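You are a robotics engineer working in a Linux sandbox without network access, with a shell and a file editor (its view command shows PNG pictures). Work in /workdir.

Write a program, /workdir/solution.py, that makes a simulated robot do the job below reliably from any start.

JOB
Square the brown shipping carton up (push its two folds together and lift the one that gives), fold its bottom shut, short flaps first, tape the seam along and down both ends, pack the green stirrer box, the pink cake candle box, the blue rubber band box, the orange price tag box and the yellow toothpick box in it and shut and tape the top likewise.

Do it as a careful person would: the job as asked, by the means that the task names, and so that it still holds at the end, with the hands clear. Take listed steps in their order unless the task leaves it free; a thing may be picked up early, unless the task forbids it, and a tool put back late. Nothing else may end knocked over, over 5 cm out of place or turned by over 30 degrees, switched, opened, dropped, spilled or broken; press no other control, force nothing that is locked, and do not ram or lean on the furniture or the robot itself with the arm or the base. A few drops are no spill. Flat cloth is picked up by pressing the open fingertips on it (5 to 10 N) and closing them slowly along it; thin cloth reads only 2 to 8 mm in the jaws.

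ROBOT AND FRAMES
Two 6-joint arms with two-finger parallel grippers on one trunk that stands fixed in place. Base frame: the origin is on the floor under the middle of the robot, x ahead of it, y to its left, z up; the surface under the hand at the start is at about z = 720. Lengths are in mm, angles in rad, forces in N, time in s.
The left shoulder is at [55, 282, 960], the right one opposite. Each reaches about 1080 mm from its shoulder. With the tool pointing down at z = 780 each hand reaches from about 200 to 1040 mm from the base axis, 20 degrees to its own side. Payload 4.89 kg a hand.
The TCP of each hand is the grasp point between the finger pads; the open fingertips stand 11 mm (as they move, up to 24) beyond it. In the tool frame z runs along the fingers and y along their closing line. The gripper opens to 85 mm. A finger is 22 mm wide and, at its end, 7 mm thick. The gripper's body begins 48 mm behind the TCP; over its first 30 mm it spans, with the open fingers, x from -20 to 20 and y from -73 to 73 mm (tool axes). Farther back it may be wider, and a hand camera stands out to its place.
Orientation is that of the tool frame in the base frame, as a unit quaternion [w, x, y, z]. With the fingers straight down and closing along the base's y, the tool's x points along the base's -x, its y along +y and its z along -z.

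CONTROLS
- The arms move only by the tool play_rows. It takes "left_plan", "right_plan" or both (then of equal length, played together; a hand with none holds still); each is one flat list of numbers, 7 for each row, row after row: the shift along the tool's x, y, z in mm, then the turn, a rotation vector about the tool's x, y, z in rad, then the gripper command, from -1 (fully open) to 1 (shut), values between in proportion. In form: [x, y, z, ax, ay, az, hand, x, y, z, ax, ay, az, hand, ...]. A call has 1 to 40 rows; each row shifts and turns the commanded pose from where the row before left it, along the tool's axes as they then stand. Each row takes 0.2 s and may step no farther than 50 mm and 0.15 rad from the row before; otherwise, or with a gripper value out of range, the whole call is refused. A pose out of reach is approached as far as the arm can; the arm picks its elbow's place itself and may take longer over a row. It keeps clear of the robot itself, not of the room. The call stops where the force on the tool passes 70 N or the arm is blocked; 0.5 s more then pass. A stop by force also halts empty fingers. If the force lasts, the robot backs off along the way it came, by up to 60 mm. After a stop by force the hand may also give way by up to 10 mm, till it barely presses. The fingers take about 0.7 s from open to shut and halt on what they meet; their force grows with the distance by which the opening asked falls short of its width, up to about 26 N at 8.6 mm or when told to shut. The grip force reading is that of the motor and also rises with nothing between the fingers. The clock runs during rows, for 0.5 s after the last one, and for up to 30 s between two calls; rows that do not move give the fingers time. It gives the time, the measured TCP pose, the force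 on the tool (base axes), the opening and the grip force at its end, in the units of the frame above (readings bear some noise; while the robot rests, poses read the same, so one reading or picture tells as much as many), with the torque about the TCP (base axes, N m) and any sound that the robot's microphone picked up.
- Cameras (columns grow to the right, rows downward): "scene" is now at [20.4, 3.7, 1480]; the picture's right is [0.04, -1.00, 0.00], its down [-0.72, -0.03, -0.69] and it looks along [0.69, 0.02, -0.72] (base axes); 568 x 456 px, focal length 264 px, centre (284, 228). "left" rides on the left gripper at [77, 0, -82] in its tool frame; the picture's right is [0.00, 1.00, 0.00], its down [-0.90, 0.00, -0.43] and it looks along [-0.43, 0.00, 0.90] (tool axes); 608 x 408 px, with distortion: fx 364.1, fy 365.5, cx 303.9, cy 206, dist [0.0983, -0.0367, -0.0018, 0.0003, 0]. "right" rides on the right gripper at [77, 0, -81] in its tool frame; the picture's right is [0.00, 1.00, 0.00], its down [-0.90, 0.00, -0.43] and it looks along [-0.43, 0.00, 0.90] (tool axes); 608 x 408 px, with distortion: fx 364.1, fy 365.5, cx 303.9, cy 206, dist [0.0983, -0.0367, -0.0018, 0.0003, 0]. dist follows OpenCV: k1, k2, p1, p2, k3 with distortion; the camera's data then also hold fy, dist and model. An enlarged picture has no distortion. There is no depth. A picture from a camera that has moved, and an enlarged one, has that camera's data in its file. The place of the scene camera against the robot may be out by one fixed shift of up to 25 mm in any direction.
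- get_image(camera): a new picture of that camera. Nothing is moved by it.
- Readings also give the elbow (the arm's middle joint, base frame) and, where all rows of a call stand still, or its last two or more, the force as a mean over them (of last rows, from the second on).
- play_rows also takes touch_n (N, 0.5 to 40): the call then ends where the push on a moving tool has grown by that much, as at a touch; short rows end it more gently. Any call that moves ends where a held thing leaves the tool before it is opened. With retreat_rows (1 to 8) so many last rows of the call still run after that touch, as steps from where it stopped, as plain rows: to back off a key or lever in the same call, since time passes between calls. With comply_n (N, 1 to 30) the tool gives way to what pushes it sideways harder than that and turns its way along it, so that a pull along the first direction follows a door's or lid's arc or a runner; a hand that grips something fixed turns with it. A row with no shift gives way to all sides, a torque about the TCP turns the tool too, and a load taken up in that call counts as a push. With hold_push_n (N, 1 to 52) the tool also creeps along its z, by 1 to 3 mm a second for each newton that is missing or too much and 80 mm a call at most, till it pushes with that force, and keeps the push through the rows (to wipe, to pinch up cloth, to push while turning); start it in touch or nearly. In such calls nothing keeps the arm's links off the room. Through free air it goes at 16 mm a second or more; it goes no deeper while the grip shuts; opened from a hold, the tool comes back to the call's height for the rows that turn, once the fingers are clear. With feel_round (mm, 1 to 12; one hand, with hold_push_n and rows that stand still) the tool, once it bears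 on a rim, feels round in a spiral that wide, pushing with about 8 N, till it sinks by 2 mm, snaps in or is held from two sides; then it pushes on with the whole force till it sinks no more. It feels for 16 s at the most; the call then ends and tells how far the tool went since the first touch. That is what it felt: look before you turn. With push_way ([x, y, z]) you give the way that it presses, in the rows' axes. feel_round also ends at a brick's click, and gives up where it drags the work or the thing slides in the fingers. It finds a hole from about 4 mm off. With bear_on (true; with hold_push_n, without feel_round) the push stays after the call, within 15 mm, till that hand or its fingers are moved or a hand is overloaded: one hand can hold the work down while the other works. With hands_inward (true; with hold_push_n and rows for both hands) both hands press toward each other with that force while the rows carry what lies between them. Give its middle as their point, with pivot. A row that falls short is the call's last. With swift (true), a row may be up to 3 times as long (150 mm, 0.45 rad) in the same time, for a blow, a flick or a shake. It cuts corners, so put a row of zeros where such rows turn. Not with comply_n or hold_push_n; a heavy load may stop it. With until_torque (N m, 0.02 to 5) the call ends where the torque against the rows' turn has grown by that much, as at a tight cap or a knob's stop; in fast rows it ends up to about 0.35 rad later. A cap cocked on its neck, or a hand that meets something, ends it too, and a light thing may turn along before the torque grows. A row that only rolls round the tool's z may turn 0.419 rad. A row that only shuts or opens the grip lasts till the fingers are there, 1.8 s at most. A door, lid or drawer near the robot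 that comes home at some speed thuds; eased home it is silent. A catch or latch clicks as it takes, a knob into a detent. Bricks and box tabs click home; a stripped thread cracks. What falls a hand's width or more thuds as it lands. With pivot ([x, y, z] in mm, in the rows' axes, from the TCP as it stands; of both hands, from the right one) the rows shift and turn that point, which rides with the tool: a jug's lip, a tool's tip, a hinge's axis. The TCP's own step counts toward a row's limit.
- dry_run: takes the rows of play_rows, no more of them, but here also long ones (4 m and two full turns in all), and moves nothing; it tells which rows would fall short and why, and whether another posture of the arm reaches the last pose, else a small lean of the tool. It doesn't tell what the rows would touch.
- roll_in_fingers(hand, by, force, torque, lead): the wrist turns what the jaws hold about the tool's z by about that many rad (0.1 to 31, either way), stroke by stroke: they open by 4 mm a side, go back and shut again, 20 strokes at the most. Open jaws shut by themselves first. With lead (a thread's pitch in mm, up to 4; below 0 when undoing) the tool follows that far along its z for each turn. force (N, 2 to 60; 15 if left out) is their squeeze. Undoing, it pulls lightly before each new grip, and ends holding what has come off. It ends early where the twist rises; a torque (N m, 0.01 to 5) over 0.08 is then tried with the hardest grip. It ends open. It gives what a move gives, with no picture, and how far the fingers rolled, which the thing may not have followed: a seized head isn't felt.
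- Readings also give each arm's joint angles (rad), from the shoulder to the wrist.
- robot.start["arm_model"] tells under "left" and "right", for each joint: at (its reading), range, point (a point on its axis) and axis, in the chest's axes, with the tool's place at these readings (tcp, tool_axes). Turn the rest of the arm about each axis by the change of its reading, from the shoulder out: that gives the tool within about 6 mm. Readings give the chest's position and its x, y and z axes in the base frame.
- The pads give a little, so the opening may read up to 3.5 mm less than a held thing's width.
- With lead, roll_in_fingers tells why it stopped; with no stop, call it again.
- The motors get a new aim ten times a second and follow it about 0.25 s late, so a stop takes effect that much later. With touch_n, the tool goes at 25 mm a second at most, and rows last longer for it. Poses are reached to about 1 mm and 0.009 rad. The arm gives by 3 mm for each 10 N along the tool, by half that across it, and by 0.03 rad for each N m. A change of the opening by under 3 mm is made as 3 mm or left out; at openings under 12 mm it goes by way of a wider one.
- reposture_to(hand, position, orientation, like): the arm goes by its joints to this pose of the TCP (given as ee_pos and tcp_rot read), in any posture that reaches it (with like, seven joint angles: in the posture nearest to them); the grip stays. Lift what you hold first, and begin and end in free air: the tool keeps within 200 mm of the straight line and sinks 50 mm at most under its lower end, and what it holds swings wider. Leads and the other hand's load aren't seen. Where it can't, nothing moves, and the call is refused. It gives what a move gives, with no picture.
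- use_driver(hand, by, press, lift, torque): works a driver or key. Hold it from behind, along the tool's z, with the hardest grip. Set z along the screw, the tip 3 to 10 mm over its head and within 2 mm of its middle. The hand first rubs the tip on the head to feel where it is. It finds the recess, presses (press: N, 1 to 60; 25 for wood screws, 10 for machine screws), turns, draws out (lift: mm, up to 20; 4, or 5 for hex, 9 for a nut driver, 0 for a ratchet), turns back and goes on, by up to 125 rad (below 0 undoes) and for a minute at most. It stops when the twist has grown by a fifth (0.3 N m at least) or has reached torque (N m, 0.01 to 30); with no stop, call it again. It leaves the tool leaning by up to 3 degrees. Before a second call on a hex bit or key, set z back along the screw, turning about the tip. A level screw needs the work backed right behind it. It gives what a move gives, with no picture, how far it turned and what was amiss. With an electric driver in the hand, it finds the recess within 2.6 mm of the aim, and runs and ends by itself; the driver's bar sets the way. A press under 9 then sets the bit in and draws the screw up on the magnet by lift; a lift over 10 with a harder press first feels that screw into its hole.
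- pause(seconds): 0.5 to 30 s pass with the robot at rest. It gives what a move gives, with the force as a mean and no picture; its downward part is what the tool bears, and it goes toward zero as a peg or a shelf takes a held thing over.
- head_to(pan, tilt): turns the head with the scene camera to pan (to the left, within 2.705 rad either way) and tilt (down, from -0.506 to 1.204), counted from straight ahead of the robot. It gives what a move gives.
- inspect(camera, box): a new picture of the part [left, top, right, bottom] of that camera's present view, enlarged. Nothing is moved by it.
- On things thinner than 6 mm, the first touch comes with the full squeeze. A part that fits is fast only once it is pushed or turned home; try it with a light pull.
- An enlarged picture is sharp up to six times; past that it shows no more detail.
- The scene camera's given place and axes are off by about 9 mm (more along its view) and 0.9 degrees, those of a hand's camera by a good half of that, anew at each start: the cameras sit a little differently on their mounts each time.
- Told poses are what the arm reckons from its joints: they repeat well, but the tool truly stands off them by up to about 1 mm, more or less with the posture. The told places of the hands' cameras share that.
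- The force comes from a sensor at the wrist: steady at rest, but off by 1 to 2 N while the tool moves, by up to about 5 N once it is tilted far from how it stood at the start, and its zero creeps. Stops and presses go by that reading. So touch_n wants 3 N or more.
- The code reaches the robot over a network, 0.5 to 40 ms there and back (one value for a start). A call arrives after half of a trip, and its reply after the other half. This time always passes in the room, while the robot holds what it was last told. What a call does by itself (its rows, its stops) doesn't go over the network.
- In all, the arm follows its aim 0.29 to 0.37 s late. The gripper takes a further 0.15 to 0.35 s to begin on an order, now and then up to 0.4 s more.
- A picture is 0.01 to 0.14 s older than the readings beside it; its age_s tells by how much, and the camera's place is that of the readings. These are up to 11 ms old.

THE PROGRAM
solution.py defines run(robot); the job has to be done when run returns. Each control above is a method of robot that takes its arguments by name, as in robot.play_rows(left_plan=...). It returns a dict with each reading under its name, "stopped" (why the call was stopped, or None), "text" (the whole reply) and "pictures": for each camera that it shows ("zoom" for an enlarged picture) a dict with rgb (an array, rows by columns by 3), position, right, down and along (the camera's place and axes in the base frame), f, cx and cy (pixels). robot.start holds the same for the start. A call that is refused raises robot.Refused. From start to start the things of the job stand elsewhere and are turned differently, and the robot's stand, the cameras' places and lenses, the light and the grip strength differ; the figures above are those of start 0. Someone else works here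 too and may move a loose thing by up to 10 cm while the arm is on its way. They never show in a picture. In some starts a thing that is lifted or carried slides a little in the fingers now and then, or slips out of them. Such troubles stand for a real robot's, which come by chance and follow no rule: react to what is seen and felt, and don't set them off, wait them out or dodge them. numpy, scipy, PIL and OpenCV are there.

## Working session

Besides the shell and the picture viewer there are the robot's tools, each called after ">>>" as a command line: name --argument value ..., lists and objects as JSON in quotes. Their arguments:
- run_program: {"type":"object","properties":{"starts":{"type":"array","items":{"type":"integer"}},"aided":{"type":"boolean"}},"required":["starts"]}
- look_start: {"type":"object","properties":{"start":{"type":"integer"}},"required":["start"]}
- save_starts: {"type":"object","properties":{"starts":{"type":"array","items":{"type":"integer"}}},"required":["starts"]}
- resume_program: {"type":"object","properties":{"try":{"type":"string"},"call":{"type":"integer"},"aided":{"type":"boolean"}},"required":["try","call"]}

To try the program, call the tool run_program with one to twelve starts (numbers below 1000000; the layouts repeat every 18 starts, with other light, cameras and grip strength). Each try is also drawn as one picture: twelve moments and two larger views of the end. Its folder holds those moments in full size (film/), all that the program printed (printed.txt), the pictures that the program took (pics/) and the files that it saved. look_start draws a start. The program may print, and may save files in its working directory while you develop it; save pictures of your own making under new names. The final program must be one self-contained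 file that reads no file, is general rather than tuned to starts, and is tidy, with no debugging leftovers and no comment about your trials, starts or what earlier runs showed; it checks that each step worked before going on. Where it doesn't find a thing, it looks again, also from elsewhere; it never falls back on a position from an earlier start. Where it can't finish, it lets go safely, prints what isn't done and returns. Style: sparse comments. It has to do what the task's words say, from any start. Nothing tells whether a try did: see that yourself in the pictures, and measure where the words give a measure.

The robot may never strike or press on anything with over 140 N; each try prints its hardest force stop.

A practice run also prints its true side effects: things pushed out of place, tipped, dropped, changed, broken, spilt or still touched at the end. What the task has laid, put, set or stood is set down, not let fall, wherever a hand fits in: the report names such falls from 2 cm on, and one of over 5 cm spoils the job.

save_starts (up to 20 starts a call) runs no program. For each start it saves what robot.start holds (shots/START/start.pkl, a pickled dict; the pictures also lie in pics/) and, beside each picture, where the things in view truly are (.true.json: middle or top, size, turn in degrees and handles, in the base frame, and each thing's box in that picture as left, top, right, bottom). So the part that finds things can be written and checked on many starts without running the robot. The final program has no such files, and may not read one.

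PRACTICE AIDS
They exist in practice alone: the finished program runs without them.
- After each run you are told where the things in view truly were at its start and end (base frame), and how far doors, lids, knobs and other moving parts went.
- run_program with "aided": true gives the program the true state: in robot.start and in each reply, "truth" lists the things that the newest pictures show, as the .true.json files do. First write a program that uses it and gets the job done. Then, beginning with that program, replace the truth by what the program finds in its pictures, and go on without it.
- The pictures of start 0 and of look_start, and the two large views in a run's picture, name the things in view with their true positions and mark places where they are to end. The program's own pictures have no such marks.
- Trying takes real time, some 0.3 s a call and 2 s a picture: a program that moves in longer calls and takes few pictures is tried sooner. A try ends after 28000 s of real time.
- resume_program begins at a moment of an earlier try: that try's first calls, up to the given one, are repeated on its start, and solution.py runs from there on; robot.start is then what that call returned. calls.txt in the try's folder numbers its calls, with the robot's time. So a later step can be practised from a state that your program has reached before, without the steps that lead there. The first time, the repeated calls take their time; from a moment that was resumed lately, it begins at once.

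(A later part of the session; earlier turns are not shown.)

```bash
cd /workdir; ls; ls dev dev/old; wc -l dev/core.py dev/sight.py dev/things.py dev/eyes.py dev/job.py dev/old/final_d.py solution.py; cat /tmp/dr.py
```

```text
__pycache__
dev
pics
runs
shots
solution.py
start0
dev:
TR.pkl
base.py
build.py
cam.py
check.py
core.py
devlog.py
draw.py
ds.py
e.py
e_flaps.py
e_flip.py
e_sq.py
ends.py
ends2.py
eyes.py
fake.py
job.py
kin.py
l.sh
last.sh
main.py
margins.py
mont.py
off.py
old
pic.py
probe.py
rec.py
sight.py
starts.py
sub.py
tall.py
tc.py
tcal.py
tg.py
things.py
truth.py
tt.py
vt.py
x1.py
x10.py
x11.py
x12.py
x13.py
x14.py
x2.py
x3.py
x4.py
x5.py
x6.py
x7.py
x8.py
x9.py

dev/old:
aided027.py
check.py
core.py
dev_c.py
eyes_a.py
final_a.py
final_b.py
final_c.py
final_d.py
fix_a.pkl
job.py
job_a.py
main.py
sight_a.py
things_a.py
truth.py
   181 dev/core.py
   211 dev/sight.py
    90 dev/things.py
   289 dev/eyes.py
   802 dev/job.py
  1486 dev/old/final_d.py
  1639 solution.py
  4698 total
def MAIN(robot):
    a=Arms(robot)
    def dry(way):
        (p,R,_),rows=a.aim['right'],[]
        for p1,R1 in way:
            rows+=[*R.T@(p1-p),*Rotation.from_matrix(R.T@R1).as_rotvec(),0]; p,R=p1,R1
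        try:
            r=robot.dry_run(right_plan=[round(float(v),5) for v in rows]); print({k:v for k,v in r.items() if k in('text','stopped')}, list(r))
        except robot.Refused as e: print('refused',e)
    P=V(760,-490,900)
    dry([(P,DOWN)])
    dry([(P,Rz(80)@DOWN),(P,Rz(150)@DOWN)])
    dry([(P,Rz(80)@DOWN),(P,Rz(165)@DOWN)])
    dry([(P,Rz(-80)@DOWN),(P,Rz(-178)@DOWN)])
    dry([(V(1100,-50,750),DOWN),(P,DOWN)])
    dry([(V(990,-75,850),Rz(90)@DOWN),(V(990,-75,750),Ry(-30)@Rz(175)@DOWN)])
    dry([(P,DOWN),(V(800,-490,800),Rx(-78)@DOWN)])
    dry([(P,DOWN),(V(800,-490,800),Rx(-55)@DOWN)])
    dry([(P,Rz(-90)@DOWN),(V(800,-490,800),Rx(-78)@Rz(-170)@DOWN)])
    dry([(P,Rz(90)@DOWN),(V(800,-490,800),Rx(-78)@Rz(170)@DOWN)])
    print(robot.pause(seconds=0.5)['t'])
```

```bash
cd /workdir; cat dev/core.py
```

```text
"""Squares up a shipping carton, tapes its bottom, packs five boxes in it, and shuts and tapes its top.

Lengths are in mm and angles in degrees. Things are found by fitting their known shapes to the edges in the pictures.
"""
import re
from contextlib import suppress
from itertools import product

import cv2
import numpy as np
from scipy.optimize import least_squares, minimize
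from scipy.spatial import ConvexHull
from scipy.spatial.transform import Rotation

HANDS = ('left', 'right')
SIDE = {'left': 1, 'right': -1}
DOWN = np.diag([-1., 1., -1.])
OPEN, SHUT = 85., 0.


class Trouble(Exception):
    pass


def V(*a):
    return np.array(a, float)


def Rx(deg):
    return Rotation.from_euler('x', deg, degrees=True).as_matrix()


def Ry(deg):
    return Rotation.from_euler('y', deg, degrees=True).as_matrix()


def Rz(deg):
    return Rotation.from_euler('z', deg, degrees=True).as_matrix()


def sin(deg):
    return np.sin(np.radians(deg))


def cos(deg):
    return np.cos(np.radians(deg))


def wrap(deg, period=180):
    return (deg + period / 2) % period - period / 2


UP, CAMERA = V(0, 0, 1), V(77, 0, -82)


def reach(gap):
    """How far the fingertips stand beyond the TCP at this opening."""
    return 23.7 - 57.15 * (0.9936 - np.sqrt(1 - (gap / 114.3 - 0.113) ** 2))


def tip_at(point, R, gap, x=0., y=0.):
    """The pose that puts the point (x, y) of the fingertips' plane on the given point."""
    return point - R @ V(x, y, reach(gap)), R, gap


def flat_side(hand, lean=0.):
    """Fingers down, closing along x, camera outward, leaning outward."""
    return Rx(-SIDE[hand] * lean) @ Rz(-90 * SIDE[hand]) @ DOWN


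def looking_at(point, R, distance):
    """The pose with these axes whose camera looks at the point."""
    return point - R @ (CAMERA + distance * V(-0.43, 0, 0.9)), R


def shifted(pose, by):
    return (pose[0] + by,) + tuple(pose[1:])


class Arms:
    """Straight-line moves of both hands. A pose is (position, axes, opening)."""

    def __init__(self, robot):
        self.robot, self.now, self.row = robot, robot.start, 0
        self.aim = {h: self.pose(h) + (min(self.gap(h), OPEN),) for h in HANDS}

    def pose(self, hand):
        w, x, y, z = self.now[hand + '_tcp_rot']
        return V(*self.now[hand + '_ee_pos']), Rotation.from_quat([x, y, z, w]).as_matrix()

    def force(self, hand):
        return V(*self.now[hand + '_contact_force'])

    def moment(self, hand):
        return V(*self.now[hand + '_moment'])

    def gap(self, hand):
        return self.now[hand + '_finger_gap']

    def holds(self, hand):
        return self.aim[hand][2] == SHUT and self.gap(hand) > 10

    def lag(self, hand):
        return self.pose(hand)[0] - self.aim[hand][0]

    def rest(self, seconds=0.5):
        self.now = self.robot.pause(seconds=seconds)

    def play(self, paths, **options):
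        """Plays one pose a row; returns why it stopped, or None."""
        count, first = len(next(iter(paths.values()))), 0
        while first < count:
            plans, last = {}, min(count, first + 40)
            for hand, path in paths.items():
                (p, R, _), rows = self.aim[hand], []
                for p1, R1, gap in path[first:last]:
                    rows += [*R.T @ (p1 - p), *Rotation.from_matrix(R.T @ R1).as_rotvec(), 1 - 2 * gap / OPEN]
                    p, R = p1, R1
                plans[hand + '_plan'] = [round(float(v), 5) for v in rows]
                self.aim[hand] = path[last - 1]
            self.now = self.robot.play_rows(**plans, **options)
            why = self.now['stopped']
            if why:
                log('STOP', why[:70], list(paths), self.force('left'), self.force('right'))
                row = re.search(r'row (\d+)', why)
                self.row = first + (int(row.group(1)) if row else 1) - 1
                for hand in HANDS:
                    gap = paths[hand][min(self.row, count - 1)][2] if hand in paths else self.aim[hand][2]
                    self.aim[hand] = self.pose(hand) + (gap,)
                return why
            first = last

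    def rows(self, ways, step, turn):
        at = {h: self.aim[h] for h in ways}
        paths = {h: [] for h in ways}
        for i in range(max(map(len, ways.values()))):
            goal = {h: (tuple(w[min(i, len(w) - 1)]) + at[h][len(w[min(i, len(w) - 1)]):]) for h, w in ways.items()}
            spin = {h: Rotation.from_matrix(at[h][1].T @ goal[h][1]).as_rotvec() for h in ways}
            n = max(max(np.linalg.norm(goal[h][0] - at[h][0]) / step, np.linalg.norm(spin[h]) / turn) for h in ways)
            n = max(1, int(np.ceil(n)))
            for h in ways:
                paths[h] += [(at[h][0] + (goal[h][0] - at[h][0]) * k / n,
                              at[h][1] @ Rotation.from_rotvec(spin[h] * k / n).as_matrix(), goal[h][2])
                             for k in range(1, n + 1)]
            at = goal
        return paths

    def move(self, left=None, right=None, step=45., turn=0.14, touch=None):
        """Goes through the poses (a short tuple keeps the rest). With touch, returns whether it touched."""
        ways = {h: w if isinstance(w, list) else [w] for h, w in zip(HANDS, (left, right)) if w is not None}
        paths, still = self.rows(ways, step, turn), {h: [self.aim[h]] for h in HANDS if h not in ways}
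        for tries in range(6):
            why = self.play(paths, **({'touch_n': touch} if touch else {}))
            if not why:
                break
            if 'left the tool' in why or 'blocked' in why and not tries:
                to_go = {h: path[self.row:] or path[-1:] for h, path in paths.items()}
                for _ in range(3):  # a stop also eases the other hand, which may be holding something down
                    if not still or not self.play(self.rows(still, 4, turn)):
                        break
                paths = self.rows(to_go, *((20, 0.07) if 'blocked' in why else (48, 0.145)))
            elif touch and 'as much as was asked' in why:
                return True
            else:
                raise Trouble(why)
        for hand in ways:
            if np.linalg.norm(self.lag(hand)) > 25:
                self.rest(1.5)
            if np.linalg.norm(self.lag(hand)) > 25:
                self.aim[hand] = self.pose(hand) + self.aim[hand][2:]
                raise Trouble('the %s hand fell short of its aim' % hand)
        return False

    def go(self, hand, way, **options):
        return self.move(**{hand: way}, **options)

    def by(self, hand, shift):
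        return (self.aim[hand][0] + shift,)

    def grip(self, hand, gap):
        self.play({hand: [self.aim[hand][:2] + (gap,)]})
```

```bash
cd /workdir; sed -n 1,420p dev/job.py
```

```text
# ---------------------------------------------------------------- the job

FOOT = 90.  # where the lower middle crease of the flat carton ends, from its middle
BITE = 17.  # how far the fingertips reach down the goods
HAND_OUTLINE = np.array([(x, s * y, z) for s in (1, -1) for x, y, z in (
    (11, 38, 21), (-11, 38, 21), (14, 60, -27), (-14, 60, -27), (20, 68, -80), (-20, 68, -80),
    (-53, 25, -83), (-53, 25, -120), (100, 20, -85), (100, 20, -116))], float)
CARRY = TABLE + SHUT_END + OPEN_END + 45


def on_flap(angle, radius, lean=0.):
    """(inward, up) from the hinge of a fingertip that pushes a flap's outer face; 0 degrees is upright."""
    if angle >= -lean:
        return V(radius * sin(angle) - SKIN * cos(angle), radius * cos(angle) + SKIN * sin(angle))
    return on_flap(angle, FLAP, -angle) + (FLAP - radius) * V(sin(lean), -cos(lean))


def arc(start, end, step=8.):
    return np.linspace(start, end, int(np.ceil(abs(end - start) / step)) + 1)[1:]


def in_reach(hand, pose):
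    wrist = pose[0] - 242 * pose[1][:, 2]
    return np.linalg.norm(wrist - V(60, 420 * SIDE[hand], 960)) < 897


class Job:
    def __init__(self, robot):
        self.arms = Arms(robot)
        self.eyes = Eyes(robot, self.arms)
        self.boards = self.edge = self.lane = self.spot = self.box = self.gun = None
        self.put_back = self.gun_place = self.gun_way = self.holding = None

    def both(self, *pairs, **options):
        return self.arms.move(*map(list, zip(*pairs)), **options)

    def clear(self):
        """Hands high, out of the scene camera's way."""
        self.arms.move(left=(V(660, 300, TABLE + 450), DOWN, OPEN), right=(V(660, -260, TABLE + 450), DOWN, OPEN))

    def park(self, *hands):
        """Fingers down beside the carton: the way between postures that lie half a turn apart."""
        self.arms.move(**{h: (V(self.edge + 90, self.lane + SIDE[h] * 240, TABLE + 260), DOWN) for h in hands or HANDS})

    def come_in(self):
        """A hand that stands far out to the side comes in low, so that its arm passes under the shelf on the wall."""
        for hand in HANDS:
            x, y, _ = self.arms.aim[hand][0]
            if abs(y) > 460:
                way = V(max(x + 40, 400), SIDE[hand] * 380, TABLE + 230), V(660, SIDE[hand] * 280, TABLE + 250)
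                self.arms.go(hand, [(p, DOWN) for p in way], step=30)

    def survey(self):
        a, e = self.arms, self.eyes
        self.come_in()
        for distance, by_hand in ((380, False), (340, True), (420, False)):
            if by_hand:
                self.clear()
                a.move(right=looking_at(V(800, -60, TABLE), DOWN, 600))
                rough = e.boards(*e.hands('right'))
            self.clear()
            whole = e.table()
            if not by_hand:
                rough = e.boards(whole)
            log('rough', rough)
            sightings = [(h, e.scene(board_model(h)(rough[h]), 50)) for h in HANDS]
            for turn, back, inward in ((50, 20, -10), (0, 0, 60), (-90, 20, 40)):
                a.move(**{h: looking_at(V(rough[h][0] - back, rough[h][1] - SIDE[h] * inward, BOARD_TOP),
                                        Rz(SIDE[h] * turn) @ DOWN, distance) for h in HANDS})
                sightings += zip(HANDS, e.hands(*HANDS))
            self.boards = e.calibrate(sightings, rough)
            self.edge = self.boards and e.front_edge(whole, self.boards['left'](-160, 0)[0])
            if self.edge:
                break
            e.forget()
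        else:
            raise Trouble('the goods boards and the table edge were not found')
        self.gun = e.gun(whole)
        self.lane = max(-118., (self.boards['left'](0, -75)[1] + self.boards['right'](0, 55)[1]) / 2)
        self.spot = np.clip(700., self.edge + 100, self.edge + 140), self.lane
        log('survey', self.edge, self.lane, self.gun and (self.gun.o, self.gun.yaw))

    def at_spot(self, height):
        return Frame((*self.spot, TABLE + height), 0)

    def see_carton(self, model, guess, more, hands=()):
        """Finds the carton again; returns its frame and its further figures."""
        a, e = self.arms, self.eyes
        x = e.carton(model, guess, more, hands)
        if x is None and hands:
            a.move(right=looking_at(guess(-30, 0, SHUT_END), flat_side('right', 30), 380))
            x = e.carton(model, guess, more, hands)
        elif x is None:
            free = {h: a.aim[h] for h in HANDS if not a.holds(h)}
            self.park(*free)
            a.move(**{h: looking_at(guess.o, flat_side(h, 15), 440) + (OPEN,) for h in free})
            x = e.carton(model, guess, more, tuple(free))
            self.park(*free)
            a.move(**free)
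        if x is None:
            raise Trouble('the carton is not to be seen as it should be')
        return Frame((x[0], x[1], guess.o[2]), x[2]), x[3:]

    def see_standing(self, guess, *flaps, hands=()):
        box, more = self.see_carton(standing_model(guess.o[2] - TABLE), guess, (0, *flaps), hands)
        if abs(more[0]) > 12:
            raise Trouble('the carton is out of square')
        box.flaps = more[1:]
        return box

    # ---- squaring up

    def see_flat(self):
        a, e = self.arms, self.eyes
        flat = e.flat(self.edge)
        if not flat:
            self.clear()
            flat = e.flat(self.edge)
        if not flat:
            a.move(right=looking_at(V(self.edge + 160, self.lane, TABLE), DOWN, 460))
            flat = e.flat(self.edge, 'right')
        if not flat:
            raise Trouble('the flat carton was not found')
        return flat

    def finger_play(self, flat):
        """The room left over when a finger stands between the left fold and the long board."""
        return min(-self.boards['left'].local(flat(x, 175))[1] for x in (-33, 25)) - BOARDS['left'][1] / 2 - 22

    def lay_out(self):
        """Slides the flat carton to where there is room for a hand at each fold."""
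        a, board = self.arms, self.boards['right']
        goal = Frame((board(-90, 55)[0] + 12, max(board(-90, 55)[1], board(50, 55)[1]) + 179, TABLE), 0)
        grip = lambda f, z: tip_at(f(0, 0, z), f.R @ DOWN, OPEN)
        flat = self.see_flat()
        for tries in range(7):
            miss = goal.o - flat.o
            close = np.all(abs(V(*miss[:2], flat.yaw)) < V(5, 3, 1.5) * (1 + 0.25 * max(0, tries - 2)))
            if close and self.finger_play(flat) > min(4, self.finger_play(goal) - 1.5):
                return flat
            a.move(right=[grip(flat, 120), grip(flat, 26)] if a.aim['right'][0][2] > TABLE + 150 else grip(flat, 26))
            before, flat = flat, self.see_flat()
            if not flat.near(before, 10, 4) or not a.move(right=grip(flat, 2), step=5, touch=4):
                a.move(right=grip(before, 160))
                continue
            z = a.aim['right'][0][2] - reach(OPEN) - TABLE - 5
            way, yaw = [flat], np.clip(-0.2 * flat.yaw, -2, 2)
            if np.linalg.norm(miss) < 20:  # it turns only while it slides, hence a detour
                way.append(Frame(goal.o + V(18, 10, 0), yaw))
            way.append(Frame(goal.o + np.clip(0.08 * (goal.o - way[-1].o), -8, 8), yaw))
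            a.move(right=[grip(f, z) for f in way], step=14, turn=0.04)
            a.move(right=grip(way[-1], 70))
            flat = self.see_flat()
        raise Trouble('the flat carton could not be slid into place')

    def square_up(self):
        for _ in range(3):
            flat = self.lay_out()
            opened = self.push_open(flat)
            if not opened:
                self.arms.move(**{h: self.arms.by(h, 120 * UP) for h in HANDS})
            self.park()
            if opened:
                guess = Frame(flat(0, FOOT - 55, END_WALL), flat.yaw)
                self.box, (skew,) = self.see_carton(lying_model(OPEN_END), guess, (0,))
                if abs(skew) > 20:
                    raise Trouble('the carton sprang back')
                return
        raise Trouble('the folds of the carton could not be caught')

    def push_open(self, flat):
        """Pushes the folds together, lifts the left one, and bends the creases past square so that they stay."""
        a = self.arms

        def fold(hand, y, z, lean):
            x, gap = (-4, 44.) if hand == 'left' else (-32, SHUT)
            return tip_at(flat(x, y, z), flat.R @ flat_side(hand, lean), gap, -11)

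        beside = 175 + min(4, self.finger_play(flat) / 2 - 1)
        a.move(left=[fold('left', beside, 90, 2), fold('left', beside, 18, 2)],
               right=[fold('right', -183, 90, -1), fold('right', -183, 18, -1)])
        again = self.eyes.flat(self.edge)
        if again and not again.near(flat, 7, 3):
            return False
        for _ in range(5):
            a.move(left=fold('left', beside, -4, 2), step=4, touch=3)
            floor = a.pose('left')[0][2] - fold('left', beside, 0.5, 2)[0][2]
            log('floor', floor, beside, self.finger_play(flat))
            if floor < 4:
                break
            beside += 1.5 if floor < 9.5 else -1.5  # it stands on the carton, or higher on the board
            a.move(left=fold('left', beside, 18, 2))
        else:
            return False
        a.move(left=fold('left', beside, floor + 3.5, 2), right=fold('right', -183, floor + 1.2, -1), step=8)

        def opened(angle):
            """The hands at the two folds, with the left wall pair standing at this angle."""
            foot = V(np.interp(angle, [0, 20, 80], [-35, -35, FOOT]), 3.5)
            high, low = foot + 210 * V(cos(angle), sin(angle)), foot - V(140, 0)
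            span = np.linalg.norm(high - low)
            press = max(5., span - 328) / 2
            high = high + (low - high) / span * press
            lean = np.interp(angle, [0, 30, 100], [-1, -1, 42])
            lift = 1.2 + 22 * max(0., sin(lean))
            slack = 3.5 * sin(angle) - min(press, np.interp(angle, [40, 90], [12, 1])) + lift * max(0., -cos(angle))
            return fold('left', high[0], floor + high[1], 2), fold('right', low[0] - slack, floor + lift, lean)

        a.move(*opened(0), step=3)
        log('push', a.force('left'), a.force('right'))
        if (a.force('left') - a.force('right')) @ flat.R[:, 1] < 20:
            return False
        for angles in (arc(0, 12, 2), arc(12, 40, 4), arc(40, 100, 5)):
            self.both(*map(opened, angles), step=20)
            log('opened', angles[-1], a.force('left'), a.force('right'), note(self))

        def on_top(angle, above):
            point = flat(-4, FOOT + 210 * cos(angle) - 45, floor + 3.5 + 210 * sin(angle) + above)
            return tip_at(point, flat.R @ flat_side('right', 32), 44., 11)

        a.move(right=[fold('right', -112, 60, 30), fold('right', -120, 240, 22), on_top(100, 40), on_top(100, 14)])
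        log('alone', a.force('left'), note(self))
        free = a.force('right')
        if not a.move(right=on_top(100, -8), step=3, touch=3):
            return False
        top = (a.aim['right'][0] - on_top(100, 0)[0])[2] - 3
        a.move(right=on_top(100, top), step=3)
        log('top', top, a.force('left'), a.force('right'), note(self))
        a.move(left=[a.by('left', V(0, 15, 5)), a.by('left', V(0, 70, 40))], step=20)
        log('right alone', a.force('right'), note(self))
        for angle in arc(100, 134, 4):
            # With less weight on it, the carton would roll over instead of bending.
            top -= np.clip(0.3 * (5 - (a.force('right') - free)[2]), -0.3, 0.7)
            a.move(right=on_top(angle, top))
            log('over', angle, top, a.force('right') - free, note(self) if angle > 124 else '')
        a.rest(8)
        a.move(right=[on_top(t, top) for t in arc(134, 86, 4)])
        log('back', a.force('right'), note(self))
        a.move(right=[on_top(84, 10), on_top(84, 50)], step=10)
        log('rest', note(self))
        return True

    # ---- turning over

    def tumble(self, start, goal, below, ahead, roll=-45, nearer=0.):
        """Takes the carton between both hands and turns it by a quarter, its near end going up."""
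        def palms(frame, roll, half, turned=0.):
            poses, (along, _, high) = [], Ry(turned) @ V(-nearer, 0, 0)
            for s in (1, -1):
                out, up = V(0, s, 0), Ry(roll) @ UP
                z, x = -cos(30) * out - sin(30) * up, -sin(30) * out + cos(30) * up
                poses.append(tip_at(frame(along, s * half, high), frame.R @ np.array([x, np.cross(z, x), z]).T, 50., 11))
            return poses

        raised = lambda f, z: Frame(f.o + z * UP, f.yaw)
        hold = HALF_Y + SKIN - 4
        self.both(palms(raised(start, 110), roll / 2, 120), palms(start, roll, 100))
        self.both(palms(start, roll, hold), step=6)
        log('squeeze', self.arms.force('left'), self.arms.force('right'))
        way = []
        for t in np.r_[0, arc(0, 90, 7.5)]:
            o = start.o + (goal.o - start.o) * t / 90
            o[2] = TABLE + below * cos(t) + ahead * sin(t) + 8
            way.append(palms(Frame(o, start.yaw + (goal.yaw - start.yaw) * t / 90), t + roll, hold, t))
        self.both(*way, step=30)
        log('turned', self.arms.force('left'), self.arms.force('right'))
        self.both(palms(raised(goal, -0.5), 90 + roll, hold, 90), step=3)
        self.both(palms(goal, 90 + roll, 85, 90), step=6)
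        self.both(palms(raised(goal, 100), 10, 120))
        log('tumbled', note(self))

    def stand_bottom_up(self):
        self.tumble(self.box, self.at_spot(OPEN_END), END_WALL, OPEN_END)
        self.park()
        self.box = self.see_standing(self.at_spot(OPEN_END), 0, 0)

    def turn_over(self):
        self.park()
        self.tumble(self.see_standing(self.box), self.at_spot(END_WALL), OPEN_END, END_WALL)
        lying, _ = self.see_carton(lying_model(SHUT_END), self.at_spot(END_WALL), (0,))
        self.tumble(lying, self.at_spot(SHUT_END), END_WALL, SHUT_END, -60, 15)
        self.park()
        self.box = self.see_standing(self.at_spot(SHUT_END), 0, 0)

    # ---- flaps

    def rest_beside(self, *hands):
        self.arms.move(**{h: (self.box(-20, SIDE[h] * 250, OPEN_END + 80), flat_side(h)) for h in hands or HANDS})

    def spread(self):
        """Bends the long flaps outward, which makes room for the hands' cameras."""
        box = self.box

        def inside(angle, radius=50., clear=0.):
            out, up = on_flap(angle, radius) - V(clear, 0)
            return [tip_at(box(0, SIDE[h] * (HALF_Y + out), LONG_HINGE + up), box.R @ flat_side(h, 22), SHUT, 11)
                    for h in HANDS]

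        self.both(inside(0, 130, 0), inside(0, 90, 16), inside(0, 50, 16))
        self.both(*map(inside, arc(0, 100)), step=15)
        log('spread', note(self))
        self.both(*map(inside, arc(100, 40, 10)), inside(15, 130))
        self.rest_beside()

    def gather(self):
        """Brings the spread long flaps upright again."""
        a, box = self.arms, self.box

        def outside(angle, clear=0.):
            inward, up = on_flap(angle, 58) - V(clear, 0)
            return [tip_at(box(0, SIDE[h] * (HALF_Y - inward), LONG_HINGE + up), box.R @ flat_side(h, 3), SHUT, -11)
                    for h in HANDS]

        self.both([shifted(p, 90 * UP) for p in outside(-65, 12)], outside(-65, 12))
        self.both(*map(outside, arc(-65, 6)), step=12)
        log('gather', a.force('left'), a.force('right'), note(self))
        a.rest(4)
        self.both(*map(outside, arc(6, -45, 10)), [shifted(p, 80 * UP) for p in outside(-45, 12)])

    def set_flaps(self, bend, angle):
        """Bends the long flaps till they are seen to rest near this angle."""
        for _ in range(3):
            bend()
            self.box = self.see_standing(self.box, angle, angle)
            if np.all(abs(self.box.flaps - angle) < 20):
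                return
        raise Trouble('the long flaps do not stay as they were bent')

    def shut(self):
        """Folds the short flaps, then the long ones; ends with the left hand holding both long flaps down."""
        a, box = self.arms, self.box

        def near(angle, radius=62., clear=0.):
            inward, up = on_flap(angle, radius) - V(clear, 0)
            return tip_at(box(inward - HALF_X, 34, SHORT_HINGE + up), box.R @ flat_side('left', 12), OPEN, 11, -OPEN / 2)

        def far(angle, radius=44., clear=0.):
            inward, up = on_flap(angle, radius) - V(clear, 0)
            return tip_at(box(HALF_X - inward, -40, SHORT_HINGE + up), box.R @ flat_side('right', 12), SHUT, 11, 6.5)

        def backing(angle, radius=48., clear=0.):
            inward, up = on_flap(angle, radius) - V(clear, 0)
            aside = np.interp(angle, [8, 48], [11, 0])  # keeps this wrist off the other arm's elbow
            R = box.R @ Ry(angle) @ Rx(-aside) @ Ry(-42 - angle) @ DOWN
            return tip_at(box(inward - HALF_X, -5, SHORT_HINGE + up), R, 54., -11)

        a.move(left=[shifted(backing(0, 90, 50), V(0, 120, 0)), backing(0, 60, 40), backing(0, 48, 16)],
               right=[shifted(far(0, 100), V(-40, -160, 0)), shifted(far(0, 50, 20), V(0, -100, 0)), far(0, 44, 20)])
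        log('ready', note(self))
        a.move(left=[backing(t) for t in np.r_[0, arc(0, 48)]], right=[far(t) for t in np.r_[0, arc(0, 48)]], step=10)
        log('half', a.force('left'), a.force('right'), note(self))
        a.move(right=[far(t) for t in arc(48, 94)], step=15)
        log('far', a.force('left'), a.force('right'), note(self))
        a.move(left=[backing(t) for t in arc(48, 8, 10)] + [backing(0, 110, 20), near(0, 125, 10), near(0, 52, 10)])
        log('again', a.force('left'), a.force('right'), note(self))
        a.move(left=[near(t, np.interp(t, [0, 48], [52, 62])) for t in arc(0, 90, 7)], step=15)
        log('near', a.force('left'), a.force('right'), note(self))
        a.move(right=[far(94, 44), shifted(far(90), V(0, -5, 95))], left=shifted(near(90), -3.5 * UP))
        log('short', a.force('left'), a.lag('left'), note(self))

        def right_flap(angle, press):
            """The fingers' end bears on the flap's top edge, which keeps the carton from sliding away."""
            lean = np.clip(33 - angle, 22, 55)
            radius = np.interp(angle, [50, 90], [FLAP, 50])
            touch = min(11, (FLAP - radius) / sin(angle + lean)) if angle + lean < 90 else -11
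            off = SKIN + touch * cos(angle + lean)
            inward, up = radius * sin(angle) - off * cos(angle), radius * cos(angle) + off * sin(angle)
            R = box.R @ flat_side('right', lean)
            return tip_at(box(30, inward - HALF_Y, LONG_HINGE + up) + press * R[:, 2], R, SHUT)

        left_start, right_start = box.flaps
        start = right_flap(right_start, -30)
        a.move(right=[(V(*start[0][:2], box.o[2] + OPEN_END + 70), start[1]), start, right_flap(right_start, -8)])
        a.move(right=right_flap(right_start, 3.5), step=3)
        log('edge', a.force('left'), a.force('right'), note(self))
        for angles in (arc(right_start, 20, 5), arc(20, 50, 6), arc(50, 90, 6)):
            a.move(right=[right_flap(t, 3.5) for t in angles], step=15)
            log('right flap', a.force('left'), a.force('right'), note(self))
        a.move(right=a.by('right', -3.5 * UP), step=3)
        log('right flap', a.force('left'), a.force('right'), note(self))

        def left_flap(angle, clear=0.):
            inward, up = on_flap(angle, np.interp(angle, [20, 80], [58, 45])) - V(clear, 0)
            return tip_at(box(-80, HALF_Y - inward, LONG_HINGE + up), box.R @ Ry(-30) @ DOWN, 54., 11, 27)

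        start = left_flap(left_start, 14)
        a.move(left=[a.by('left', V(0, 8, 100)), (V(*start[0][:2], box.o[2] + OPEN_END + 45), *start[1:]), start])
        free = a.force('left')
        a.move(left=[left_flap(t) for t in arc(left_start, 40)], step=15)
        log('left half', a.force('left'), a.force('right'), note(self))
        a.move(left=[left_flap(t) for t in arc(40, 90)] + [shifted(left_flap(90), -6 * UP)], step=15)
        a.move(right=a.by('right', V(0, -50, 70)))
        self.bear(free, 17)
        log('left flap', a.force('left'), a.lag('left'), note(self))
        a.move(right=looking_at(box(30, 0, SHUT_END), flat_side('right', 15), 330) + (OPEN,))
        if abs(a.pose('left')[0][2] - left_flap(90)[0][2]) > 9:
            raise Trouble('the flaps do not lie flat')
        self.box = self.see_standing(box, hands=HANDS)

    # ---- taping

    def see_gun(self):
        a, e = self.arms, self.eyes
        for _ in range(4):
            guess = self.gun.o if self.gun else self.boards['right'](50, -170)
            a.move(right=looking_at(guess, Rz(-20) @ DOWN, 330 if self.gun else 450) + (OPEN,))
            self.gun = e.gun(*e.hands('right'))
            if self.gun:
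                log('gun at', self.gun.o, self.gun.yaw)
                return self.gun
            a.move(right=(V(660, -260, TABLE + 450), DOWN))
            self.gun = e.gun(e.table()) or e.gun(*e.hands('right'))
        raise Trouble('the tape gun was not found')

    def take_gun(self):
        a, e = self.arms, self.eyes
        for _ in range(5):
            gun = self.see_gun()
```

```bash
cd /workdir; sed -n 420,810p dev/job.py
```

```text
            gun = self.see_gun()
            # Turned to the right as far as it may be, so that the wrist keeps off the wall.
            p, R = gun(*GUN_GRIP), Rz(np.clip(-7, gun.yaw - 15, gun.yaw)) @ GUN_AXES
            above, close = (p + V(20, 50, 105), R, 60.), (p + V(-10, 0, 50), R, 60.)
            a.move(right=above)
            view, = e.hands('right')
            if view.share(view.mask('red'), gun(*HUB) + grid([-20, 0, 20], [-20, 0, 20], [0])) < 0.6:
                continue
            a.move(right=close)
            if not a.move(right=(p,), step=20, touch=8):
                a.grip('right', SHUT)
            log('gun', a.gap('right'), a.force('right'))
            if abs(a.gap('right') - HANDLE_GAP) > 3:
                a.grip('right', 60.)
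                a.move(right=[close, above])
                continue
            upright = V(self.edge + 170, self.lane - 185, TABLE + 420), Ry(85) @ Rx(90) @ GUN_AXES
            way = [(p, R), (p + V(0, 0, 50), R), (p + V(20, 60, 95), R), upright]
            self.gun_place, self.gun_way, self.put_back = self.gun_place or gun, self.gun_way or way, self.put_gun
            for pose in way[1:]:
                if self.has_gun():
                    a.move(right=pose)
            if self.has_gun():
                return
        raise Trouble('the tape gun could not be taken')

    def has_gun(self):
        if self.arms.gap('right') < HANDLE_GAP - 7:
            self.put_back = None
        return self.put_back is not None

    def put_gun(self):
        a, self.put_back = self.arms, None
        p = self.gun_way[0][0]
        a.move(right=self.gun_way[:0:-1] + [(p + 24 * UP,)])
        for _ in range(3):  # a gun that hangs nose down touches early and swings level
            a.move(right=(p - 10 * UP,), step=3, touch=4)
            log('gun down', a.aim['right'][0] - p, a.force('right'))
            if a.aim['right'][0][2] < p[2] + 5:
                break
        a.grip('right', 60.)
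        a.move(right=[(p + V(-10, 0, 50),), (p + V(20, 50, 105),), (p + V(20, 150, 200), DOWN)])

    def settle_gun(self):
        """Lays the gun down anew if it has come to lie off its place."""
        for tries in range(3):
            if self.see_gun().near(self.gun_place, 36, 25):
                return
            if tries < 2:
                self.take_gun()
                self.put_gun()
        raise Trouble('the tape gun lies off its place')

    def bear(self, free, force):
        """The left hand presses down with this force."""
        a = self.arms
        for _ in range(6):
            missing = force - (a.force('left') - free)[2]
            if abs(missing) < 2:
                break
            a.move(left=a.by('left', -np.clip(missing / 2.4, -4, 4) * UP), step=4)
        self.holding = a.aim['left']

    def hold(self, pose, force):
        """The left hand comes down on the shut flaps."""
        a = self.arms
        a.move(left=[shifted(pose, 50 * UP), shifted(pose, 12 * UP)])
        free = a.force('left')
        a.move(left=shifted(pose, -3 * UP), step=4)
        self.bear(free, force)

    def hold_seam(self):
        self.hold(tip_at(self.box(-80, 0, SHUT_END), self.box.R @ Ry(-30) @ DOWN, 54., 11), 17)

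    def gun_in_hand(self):
        """How far the gun has turned between the fingers, and the way from its roller to the grip."""
        a = self.arms
        for shift in (V(0, 0, 0), V(-40, -40, -20), V(20, -50, 30)):
            a.move(right=shifted(self.gun_way[-1], shift))
            a.rest()
            p, R = a.pose('right')
            axes, lever = R @ GUN_AXES.T, ROLLER - GUN_GRIP
            off = self.eyes.roller(p + axes @ lever, axes)
            if off is not None:
                lever += V(off[0], 0, off[1])
                sag = np.degrees(np.arctan2(-lever[2], lever[0]))
                return sag, -Ry(-sag) @ lever

    def ready_gun(self):
        """Has the gun in hand; takes it anew where it sits badly."""
        for tries in range(3):
            if not self.has_gun():
                self.take_gun()
            seat = self.gun_in_hand()
            log('sag', seat)
            if seat and (abs(seat[0]) < 6.5 or tries == 2):
                return seat
            if self.has_gun():
                self.put_gun()
        raise Trouble('the roller of the tape gun is not to be seen')

    def draw_strip(self, sag, lever):
        """One strip toward the robot: up the far end, along the seam, down the near end. False if none came off."""
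        a, box = self.arms, self.box
        end, top, low = END_WALL + ROLLER_R, SHUT_END + ROLLER_R, SHUT_END - 58
        a.move(left=self.holding, step=4)  # any stop in between has eased this hand too

        def gun(x, z, lean):
            axes = box.R @ Ry(90 - lean) @ Rx(90)
            return box(x, 0, z) + axes @ lever, axes @ Ry(-sag) @ GUN_AXES, SHUT

        def roller():
            p, R = a.pose('right')
            return box.local(p - R @ (Ry(-sag) @ GUN_AXES).T @ lever)

        def roll(stations, into, give, off):
            """Runs the roller through (x, z, lean, force); off is how far the aim lies inside the face."""
            for i, (x, z, lean, force) in enumerate(stations):
                for tries in range(9):
                    a.move(right=gun(*V(x, z) + off * into, lean), step=7)
                    push = -(box.R.T @ (a.force('right') - free))[[0, 2]] @ into
                    log('  roll %.0f %.0f off %.1f push %.1f gap %.1f' % (x, z, off, push, a.gap('right')), roller(), a.force('left'))
                    off += give * np.clip(force - push, -4, 4) + (2 if push < 1 else 0)
                    if abs(force - push) < 1.5 or i and push > 3:
                        break
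                    if tries == 8 or off > 26:
                        raise Trouble('the roller does not bear on the carton')
            return off

        a.move(right=[gun(end + 14, top + 35, 15), gun(end + 14, low + 52, 9), gun(end + 14, low, 5)])
        free = a.force('right')
        roll([(end, z, 5, 5.5) for z in (low, low + 18, low + 36, low + 50)], V(-1, 0), 1.4, 4)
        far = roller()[0] - ROLLER_R + 2.5
        a.move(right=[gun(far + 14, low + 52, 5), gun(far + 14, top + 6, 8), gun(far - 10, top + 6, 8)], step=7)
        free = a.force('right')
        down = roll([(far - x, top, 8, 9) for x in (10, 45, 75, 105, 135)], V(0, -1), 0.42, 2)
        beside = box(40, 165, SHUT_END + 95), box.R @ flat_side('left', 25), OPEN
        a.move(left=[a.by('left', V(-15, 0, 40)), shifted(beside, V(-110, 0, 0)), beside])
        if not self.eyes.taped(*self.eyes.hands('left'), box, range(45, 100, 10), [0]).any():
            a.move(left=[shifted(beside, V(-110, 0, 0)), (box(-110, 40, SHUT_END + 80), box.R @ Ry(-30) @ DOWN, 54.)])
            self.hold_seam()
            a.move(right=gun(far - 120, top + 45, 5))
            return False
        leaning = (145, 12, 8.5), (165, 24, 8), (185, 36, 7), (205, 48, 6.5)
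        down = roll([(far - x, top, lean, force) for x, lean, force in leaning], V(0, -1), 0.45, down)
        self.hold(tip_at(box(35, 40, SHUT_END), box.R @ flat_side('left', 25), 54., 11), 16)
        near = far - 2 * END_WALL
        a.move(right=[gun(near - 10, top - down, 48), gun(near - 20, top - down - 2, 48),
                      gun(near - 20, SHUT_END - 6, 48)], step=5)
        free = a.force('right')
        with suppress(Trouble):  # the strip is looked over next, and drawn again if it falls short
            roll([(near - ROLLER_R, z, 48, 5.5) for z in (SHUT_END - 7, low + 36, low + 18, low)], V(1, 0), 1.1, 4)
        a.move(right=[gun(near - 26, low, 48), gun(near - 38, low + 12, 36), gun(near - 38, SHUT_END - 10, 22),
                      gun(near - 35, top + 45, 5)], step=25)
        a.move(left=[a.by('left', V(0, 10, 30)), a.by('left', V(-40, 170, 100))])
        a.move(right=self.gun_way[-1])
        return True

    def strip_lies(self):
        """Whether tape shows along the seam and down both ends."""
        a, e = self.arms, self.eyes
        self.box = box = self.see_standing(self.box)
        view = e.scene(standing_model(box.o[2] - TABLE)((*box.o[:2], box.yaw, 0)), 10)
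        if not (e.taped(view, box, range(-98, 99, 7), [0]).all() and e.taped(view, box, [-END_WALL], range(-38, -7, 5)).all()):
            return False
        beside, R = a.aim['left'], box.R @ Ry(-25) @ Rz(180) @ DOWN
        a.move(left=(box(END_WALL + 58, 95, SHUT_END + 160) - R @ CAMERA, R, SHUT))
        far_end = e.taped(*e.hands('left'), box, [END_WALL], range(-38, -13, 6)).mean() > 0.5
        a.move(left=beside)
        return far_end

    def tape(self):
        a = self.arms
        for _ in range(3):
            seat = self.ready_gun()
            try:
                if not self.draw_strip(*seat):
                    continue
            except Trouble:
                if self.has_gun():
                    raise
                a.move(right=a.by('right', 80 * UP))
                continue
            if self.strip_lies():
                return self.put_gun()
            a.move(left=(self.box(-110, 40, SHUT_END + 90), self.box.R @ Ry(-30) @ DOWN, 54.))
            self.hold_seam()
        raise Trouble('the tape does not lie along the whole seam')

    # ---- packing

    def seek(self, name, tops, stage):
        """Looks for one of the goods, more thoroughly at each stage."""
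        a, e = self.arms, self.eyes
        levels = BOARD_TOP, TABLE
        if stage == 0:
            return e.goods(name, [e.table()], enough=0.7)
        if stage == 2:
            a.move(left=(self.box(0, 0, OPEN_END + 90), flat_side('left'), OPEN))
            views, levels = e.hands('left'), {TABLE + 4 * SKIN, *tops.values()}
        else:
            out, z = 260 if stage == 1 else 190, CARRY + 50 * stage
            a.move(**{h: (V(min(self.boards[h].o[0], 800), self.lane + SIDE[h] * out, z), flat_side(h), OPEN) for h in HANDS})
            views = e.hands(*HANDS) + [e.table()]
        found = e.goods(name, views, levels, fallen=True)
        self.rest_beside()
        return found

    def clears(self, pose):
        """Whether the hand keeps off the open carton and its spread flaps."""
        x, y, z = self.box.local(pose[0] + HAND_OUTLINE @ pose[1].T).T
        return not np.any((abs(x) < END_WALL + 6) & (abs(y) < HALF_Y + 8 + np.clip(z - 30, 0, 52)) & (z < OPEN_END))

    def grasp(self, hand, thing, size, along=0., play=15.):
        """The poses above and at a box, to take it across its width; they lean as far as reach and room need."""
        level = thing.R @ Rz(wrap(thing.yaw + 90 - 30 * SIDE[hand]) + 30 * SIDE[hand] - thing.yaw) @ flat_side(hand)
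        for about_x, about_y in sorted(product(range(-24, 25, 3), range(-33, 34, 3)), key=np.linalg.norm):
            p, R, _ = tip_at(thing(along, 0, size[2] / 2 - BITE), level @ Rx(about_x) @ Ry(about_y), size[1])
            poses = [(p - back * R[:, 2], R, min(OPEN, size[1] + play + abs(about_x) / 3)) for back in (105, 40, 0)]
            if all(in_reach(hand, pose) and self.clears(pose) for pose in poses):
                return poses

    def nudge(self, hand, thing, size, way):
        """Presses the fingertips on a box and slides it off what crowds it; returns where it should be now."""
        a, shift = self.arms, 28 * way * V(1, 1, 0)
        on_top = tip_at(thing(0, 0, size[2] / 2) - size[1] / 5 * way, a.aim[hand][1], SHUT)
        a.go(hand, [shifted(on_top, 50 * UP), shifted(on_top, 14 * UP)], step=20)
        if a.go(hand, shifted(on_top, -10 * UP), step=3, touch=3):
            a.go(hand, [a.by(hand, -2 * UP), a.by(hand, shift - 2 * UP)], step=6)
        a.go(hand, a.by(hand, 40 * UP))
        return Frame(thing.o + shift, thing.yaw)

    def pick(self, hand, name, thing, size):
        """Takes the box and lifts it; returns its size and its seat in the hand, or None."""
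        a, e = self.arms, self.eyes
        hover = lambda point: a.go(hand, (V(min(point[0], 820), point[1], CARRY), flat_side(hand)))
        seat, way_out, play = None, None, 15
        hover(thing.o)
        for _ in range(7):
            poses = self.grasp(hand, thing, size)
            if not poses:
                break
            a.go(hand, poses[0])
            view, = e.hands(hand)
            before, (thing, size) = thing, e.goods_near(name, thing, size, view) or (None, size)
            poses = thing and self.grasp(hand, thing, size, e.room(thing, size, view), play)
            if not poses:
                break
            if way_out is not None and thing.near(before, 5, 6):
                thing, way_out, play = self.nudge(hand, thing, size, way_out), None, 23
                continue
            way_out = None
            if not thing.near(before, 14, 12):
                continue
            above, close, at = poses
            a.go(hand, close)
            free = a.moment(hand)
            if a.go(hand, at, step=15, touch=5):
                way_out = at[1][:, 1] * np.sign((a.moment(hand) - free) @ at[1][:, 0])
                log(name, 'touch', a.aim[hand][0] - at[0], a.force(hand), 100 * (a.moment(hand) - free), way_out)
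                continue
            a.grip(hand, SHUT)
            log(name, 'gap', a.gap(hand), thing.o, thing.yaw)
            if abs(a.gap(hand) - size[1] + 1.5) < 4:
                x, _, z = thing.R[:, 0] @ at[1]
                seat = np.r_[(thing.o - at[0]) @ at[1] * V(1, 0, 1), np.degrees(np.arctan(-z / x))]
                self.put_back = lambda: self.set_down(hand, above[:2], at, size)
                a.go(hand, above[:2], step=30)
                break
            a.grip(hand, at[2])
        if a.aim[hand][0][2] < TABLE + 100:
            a.go(hand, (a.aim[hand][0] - 80 * a.aim[hand][1][:, 2],))
        hover(a.aim[hand][0])
        if seat is not None and a.gap(hand) > size[1] - 7:
            return size, seat

    def set_down(self, hand, above, at, size):
        a = self.arms
        a.go(hand, [(V(*a.aim[hand][0][:2], CARRY),), (V(*above[0][:2], CARRY),), above])
        a.go(hand, at[:2], step=10, touch=3)
        a.grip(hand, size[1] + 12.)
        a.go(hand, [above, (V(*above[0][:2], CARRY),)])

    def place(self, hand, name, size, seat, end, level):
        """Sets the held box down across the carton, at one end; returns where it is seen there."""
        a, e = self.arms, self.eyes
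        for tries in range(3):
            self.box = box = self.see_standing(self.box, *self.box.flaps)
            over = V(*box(-25, 0)[:2], CARRY), box.R @ flat_side(hand)
            a.go(hand, over)
            if a.gap(hand) < size[1] - 7:
                return None
            seat = e.held(name, size, hand, seat)
            if abs(seat[0]) > 24 or abs(seat[3]) > 30:
                break
            tilt, play = np.clip(seat[3], -6, 6), max(0, 62 - size[0] / 2)
            aside = np.clip(SIDE[hand] * seat[0], -play, play)
            lying = Frame(V(*box(end * min(46, 70 - size[1] / 2), aside)[:2], level + size[2] / 2), box.yaw + 90)
            # The hand leans toward the middle, so that its body clears the end wall.
            for lean in (7, 11, 15)[:2 + end]:
                R = box.R @ Ry(-lean * end) @ flat_side(hand) @ Ry(-tilt)
                p = lying.o + UP * (1.5 + size[1] / 2 * sin(lean) + size[0] / 2 * abs(sin(seat[3] - tilt))) - R @ seat[:3]
                if in_reach(hand, (p, R)):
                    break
            above = p - 105 * R[:, 2], R
            a.go(hand, above, step=25)
            a.go(hand, (p,), step=15, touch=3.5)
            short = a.aim[hand][0][2] - p[2]
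            log(name, 'down', short, seat, lean, a.force(hand))
            if short < 10 + 4 * tries:
                a.grip(hand, size[1] + 6.)
                self.put_back = None
                a.go(hand, [(a.aim[hand][0] - 30 * R[:, 2],), above, over], step=30)
                a.go(hand, shifted(over, 25 * UP) + (OPEN,))
                return e.goods_near(name, lying, size, *e.hands(hand))
            a.go(hand, [above, over], step=25)
            self.rest_beside(hand)
        self.put_back()

    def pack(self):
        """Two stacks, one on each of the bottom's short flaps."""
        self.set_flaps(self.spread, -47)
        tops = {end: TABLE + 4 * SKIN for end in (1, -1)}
        for name, end in zip(GOODS, (1, -1, 1, -1, -1)):
            found, stage = None, 0
            for _ in range(16):
                if not found:
                    found, stage = self.seek(name, tops, stage % 4), stage + 1
                    continue
                thing, size = found
                x, y, _ = self.box.local(thing.o)
                if abs(x) < HALF_X and abs(y) < HALF_Y:
                    break
                if tops[end] + size[2] > TABLE + SHUT_END + SHORT_HINGE:
                    end = min(tops, key=tops.get)
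                hand, found = 'left' if y > 0 else 'right', None
                held = self.pick(hand, name, thing, size)
                if held:
                    found, stage = self.place(hand, name, *held, end, tops[end]), 2
                self.put_back = None
                self.rest_beside(hand)
            else:
                raise Trouble('the %s box could not be packed' % name)
            points = corners([block(thing.o, thing.R, size)])
            for side in tops:
                if (side * self.box.local(points)[:, 0]).max() > 22:
                    stacked = tops[side] + size[2]
                    tops[side] = stacked if abs(points[:, 2].max() - stacked) < 8 else max(tops[side], points[:, 2].max())
            log(name, 'packed', self.box.local(thing.o), tops, note(self, name))
        self.box = self.see_standing(self.box, *self.box.flaps)
        self.set_flaps(self.gather, -10)

    def let_go(self):
        """Lays down what is held and takes the hands away."""
        a = self.arms
        raised = lambda hand: a.go(hand, a.by(hand, UP * np.clip(TABLE + 330 - a.aim[hand][0][2], 40, 180)), step=20)
        for action in (lambda: raised('right'), lambda: raised('left'), self.put_back):
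            try:
                action and action()
            except (Trouble, a.robot.Refused) as trouble:
                print('While letting go:', trouble)


def run(robot):
    job = Job(robot)
    steps = [('find the things', job.survey),
             ('square the carton up', job.square_up),
             ('stand it bottom up', job.stand_bottom_up),
             ('shut the bottom', job.shut),
             ('tape the bottom', job.tape),
             ('turn it over', job.turn_over),
             ('pack the goods', job.pack),
             ('shut the top', job.shut),
             ('tape the top', job.tape),
             ('put the tape gun back', job.settle_gun)]
    for i, (_, step) in enumerate(steps):
        try:
            step()
        except Exception as trouble:
            job.let_go()
            print('Stopped: %s. Not done: %s.' % (trouble, ', '.join(name for name, _ in steps[i:])))
            return
    print('The carton is packed, shut and taped.')
```

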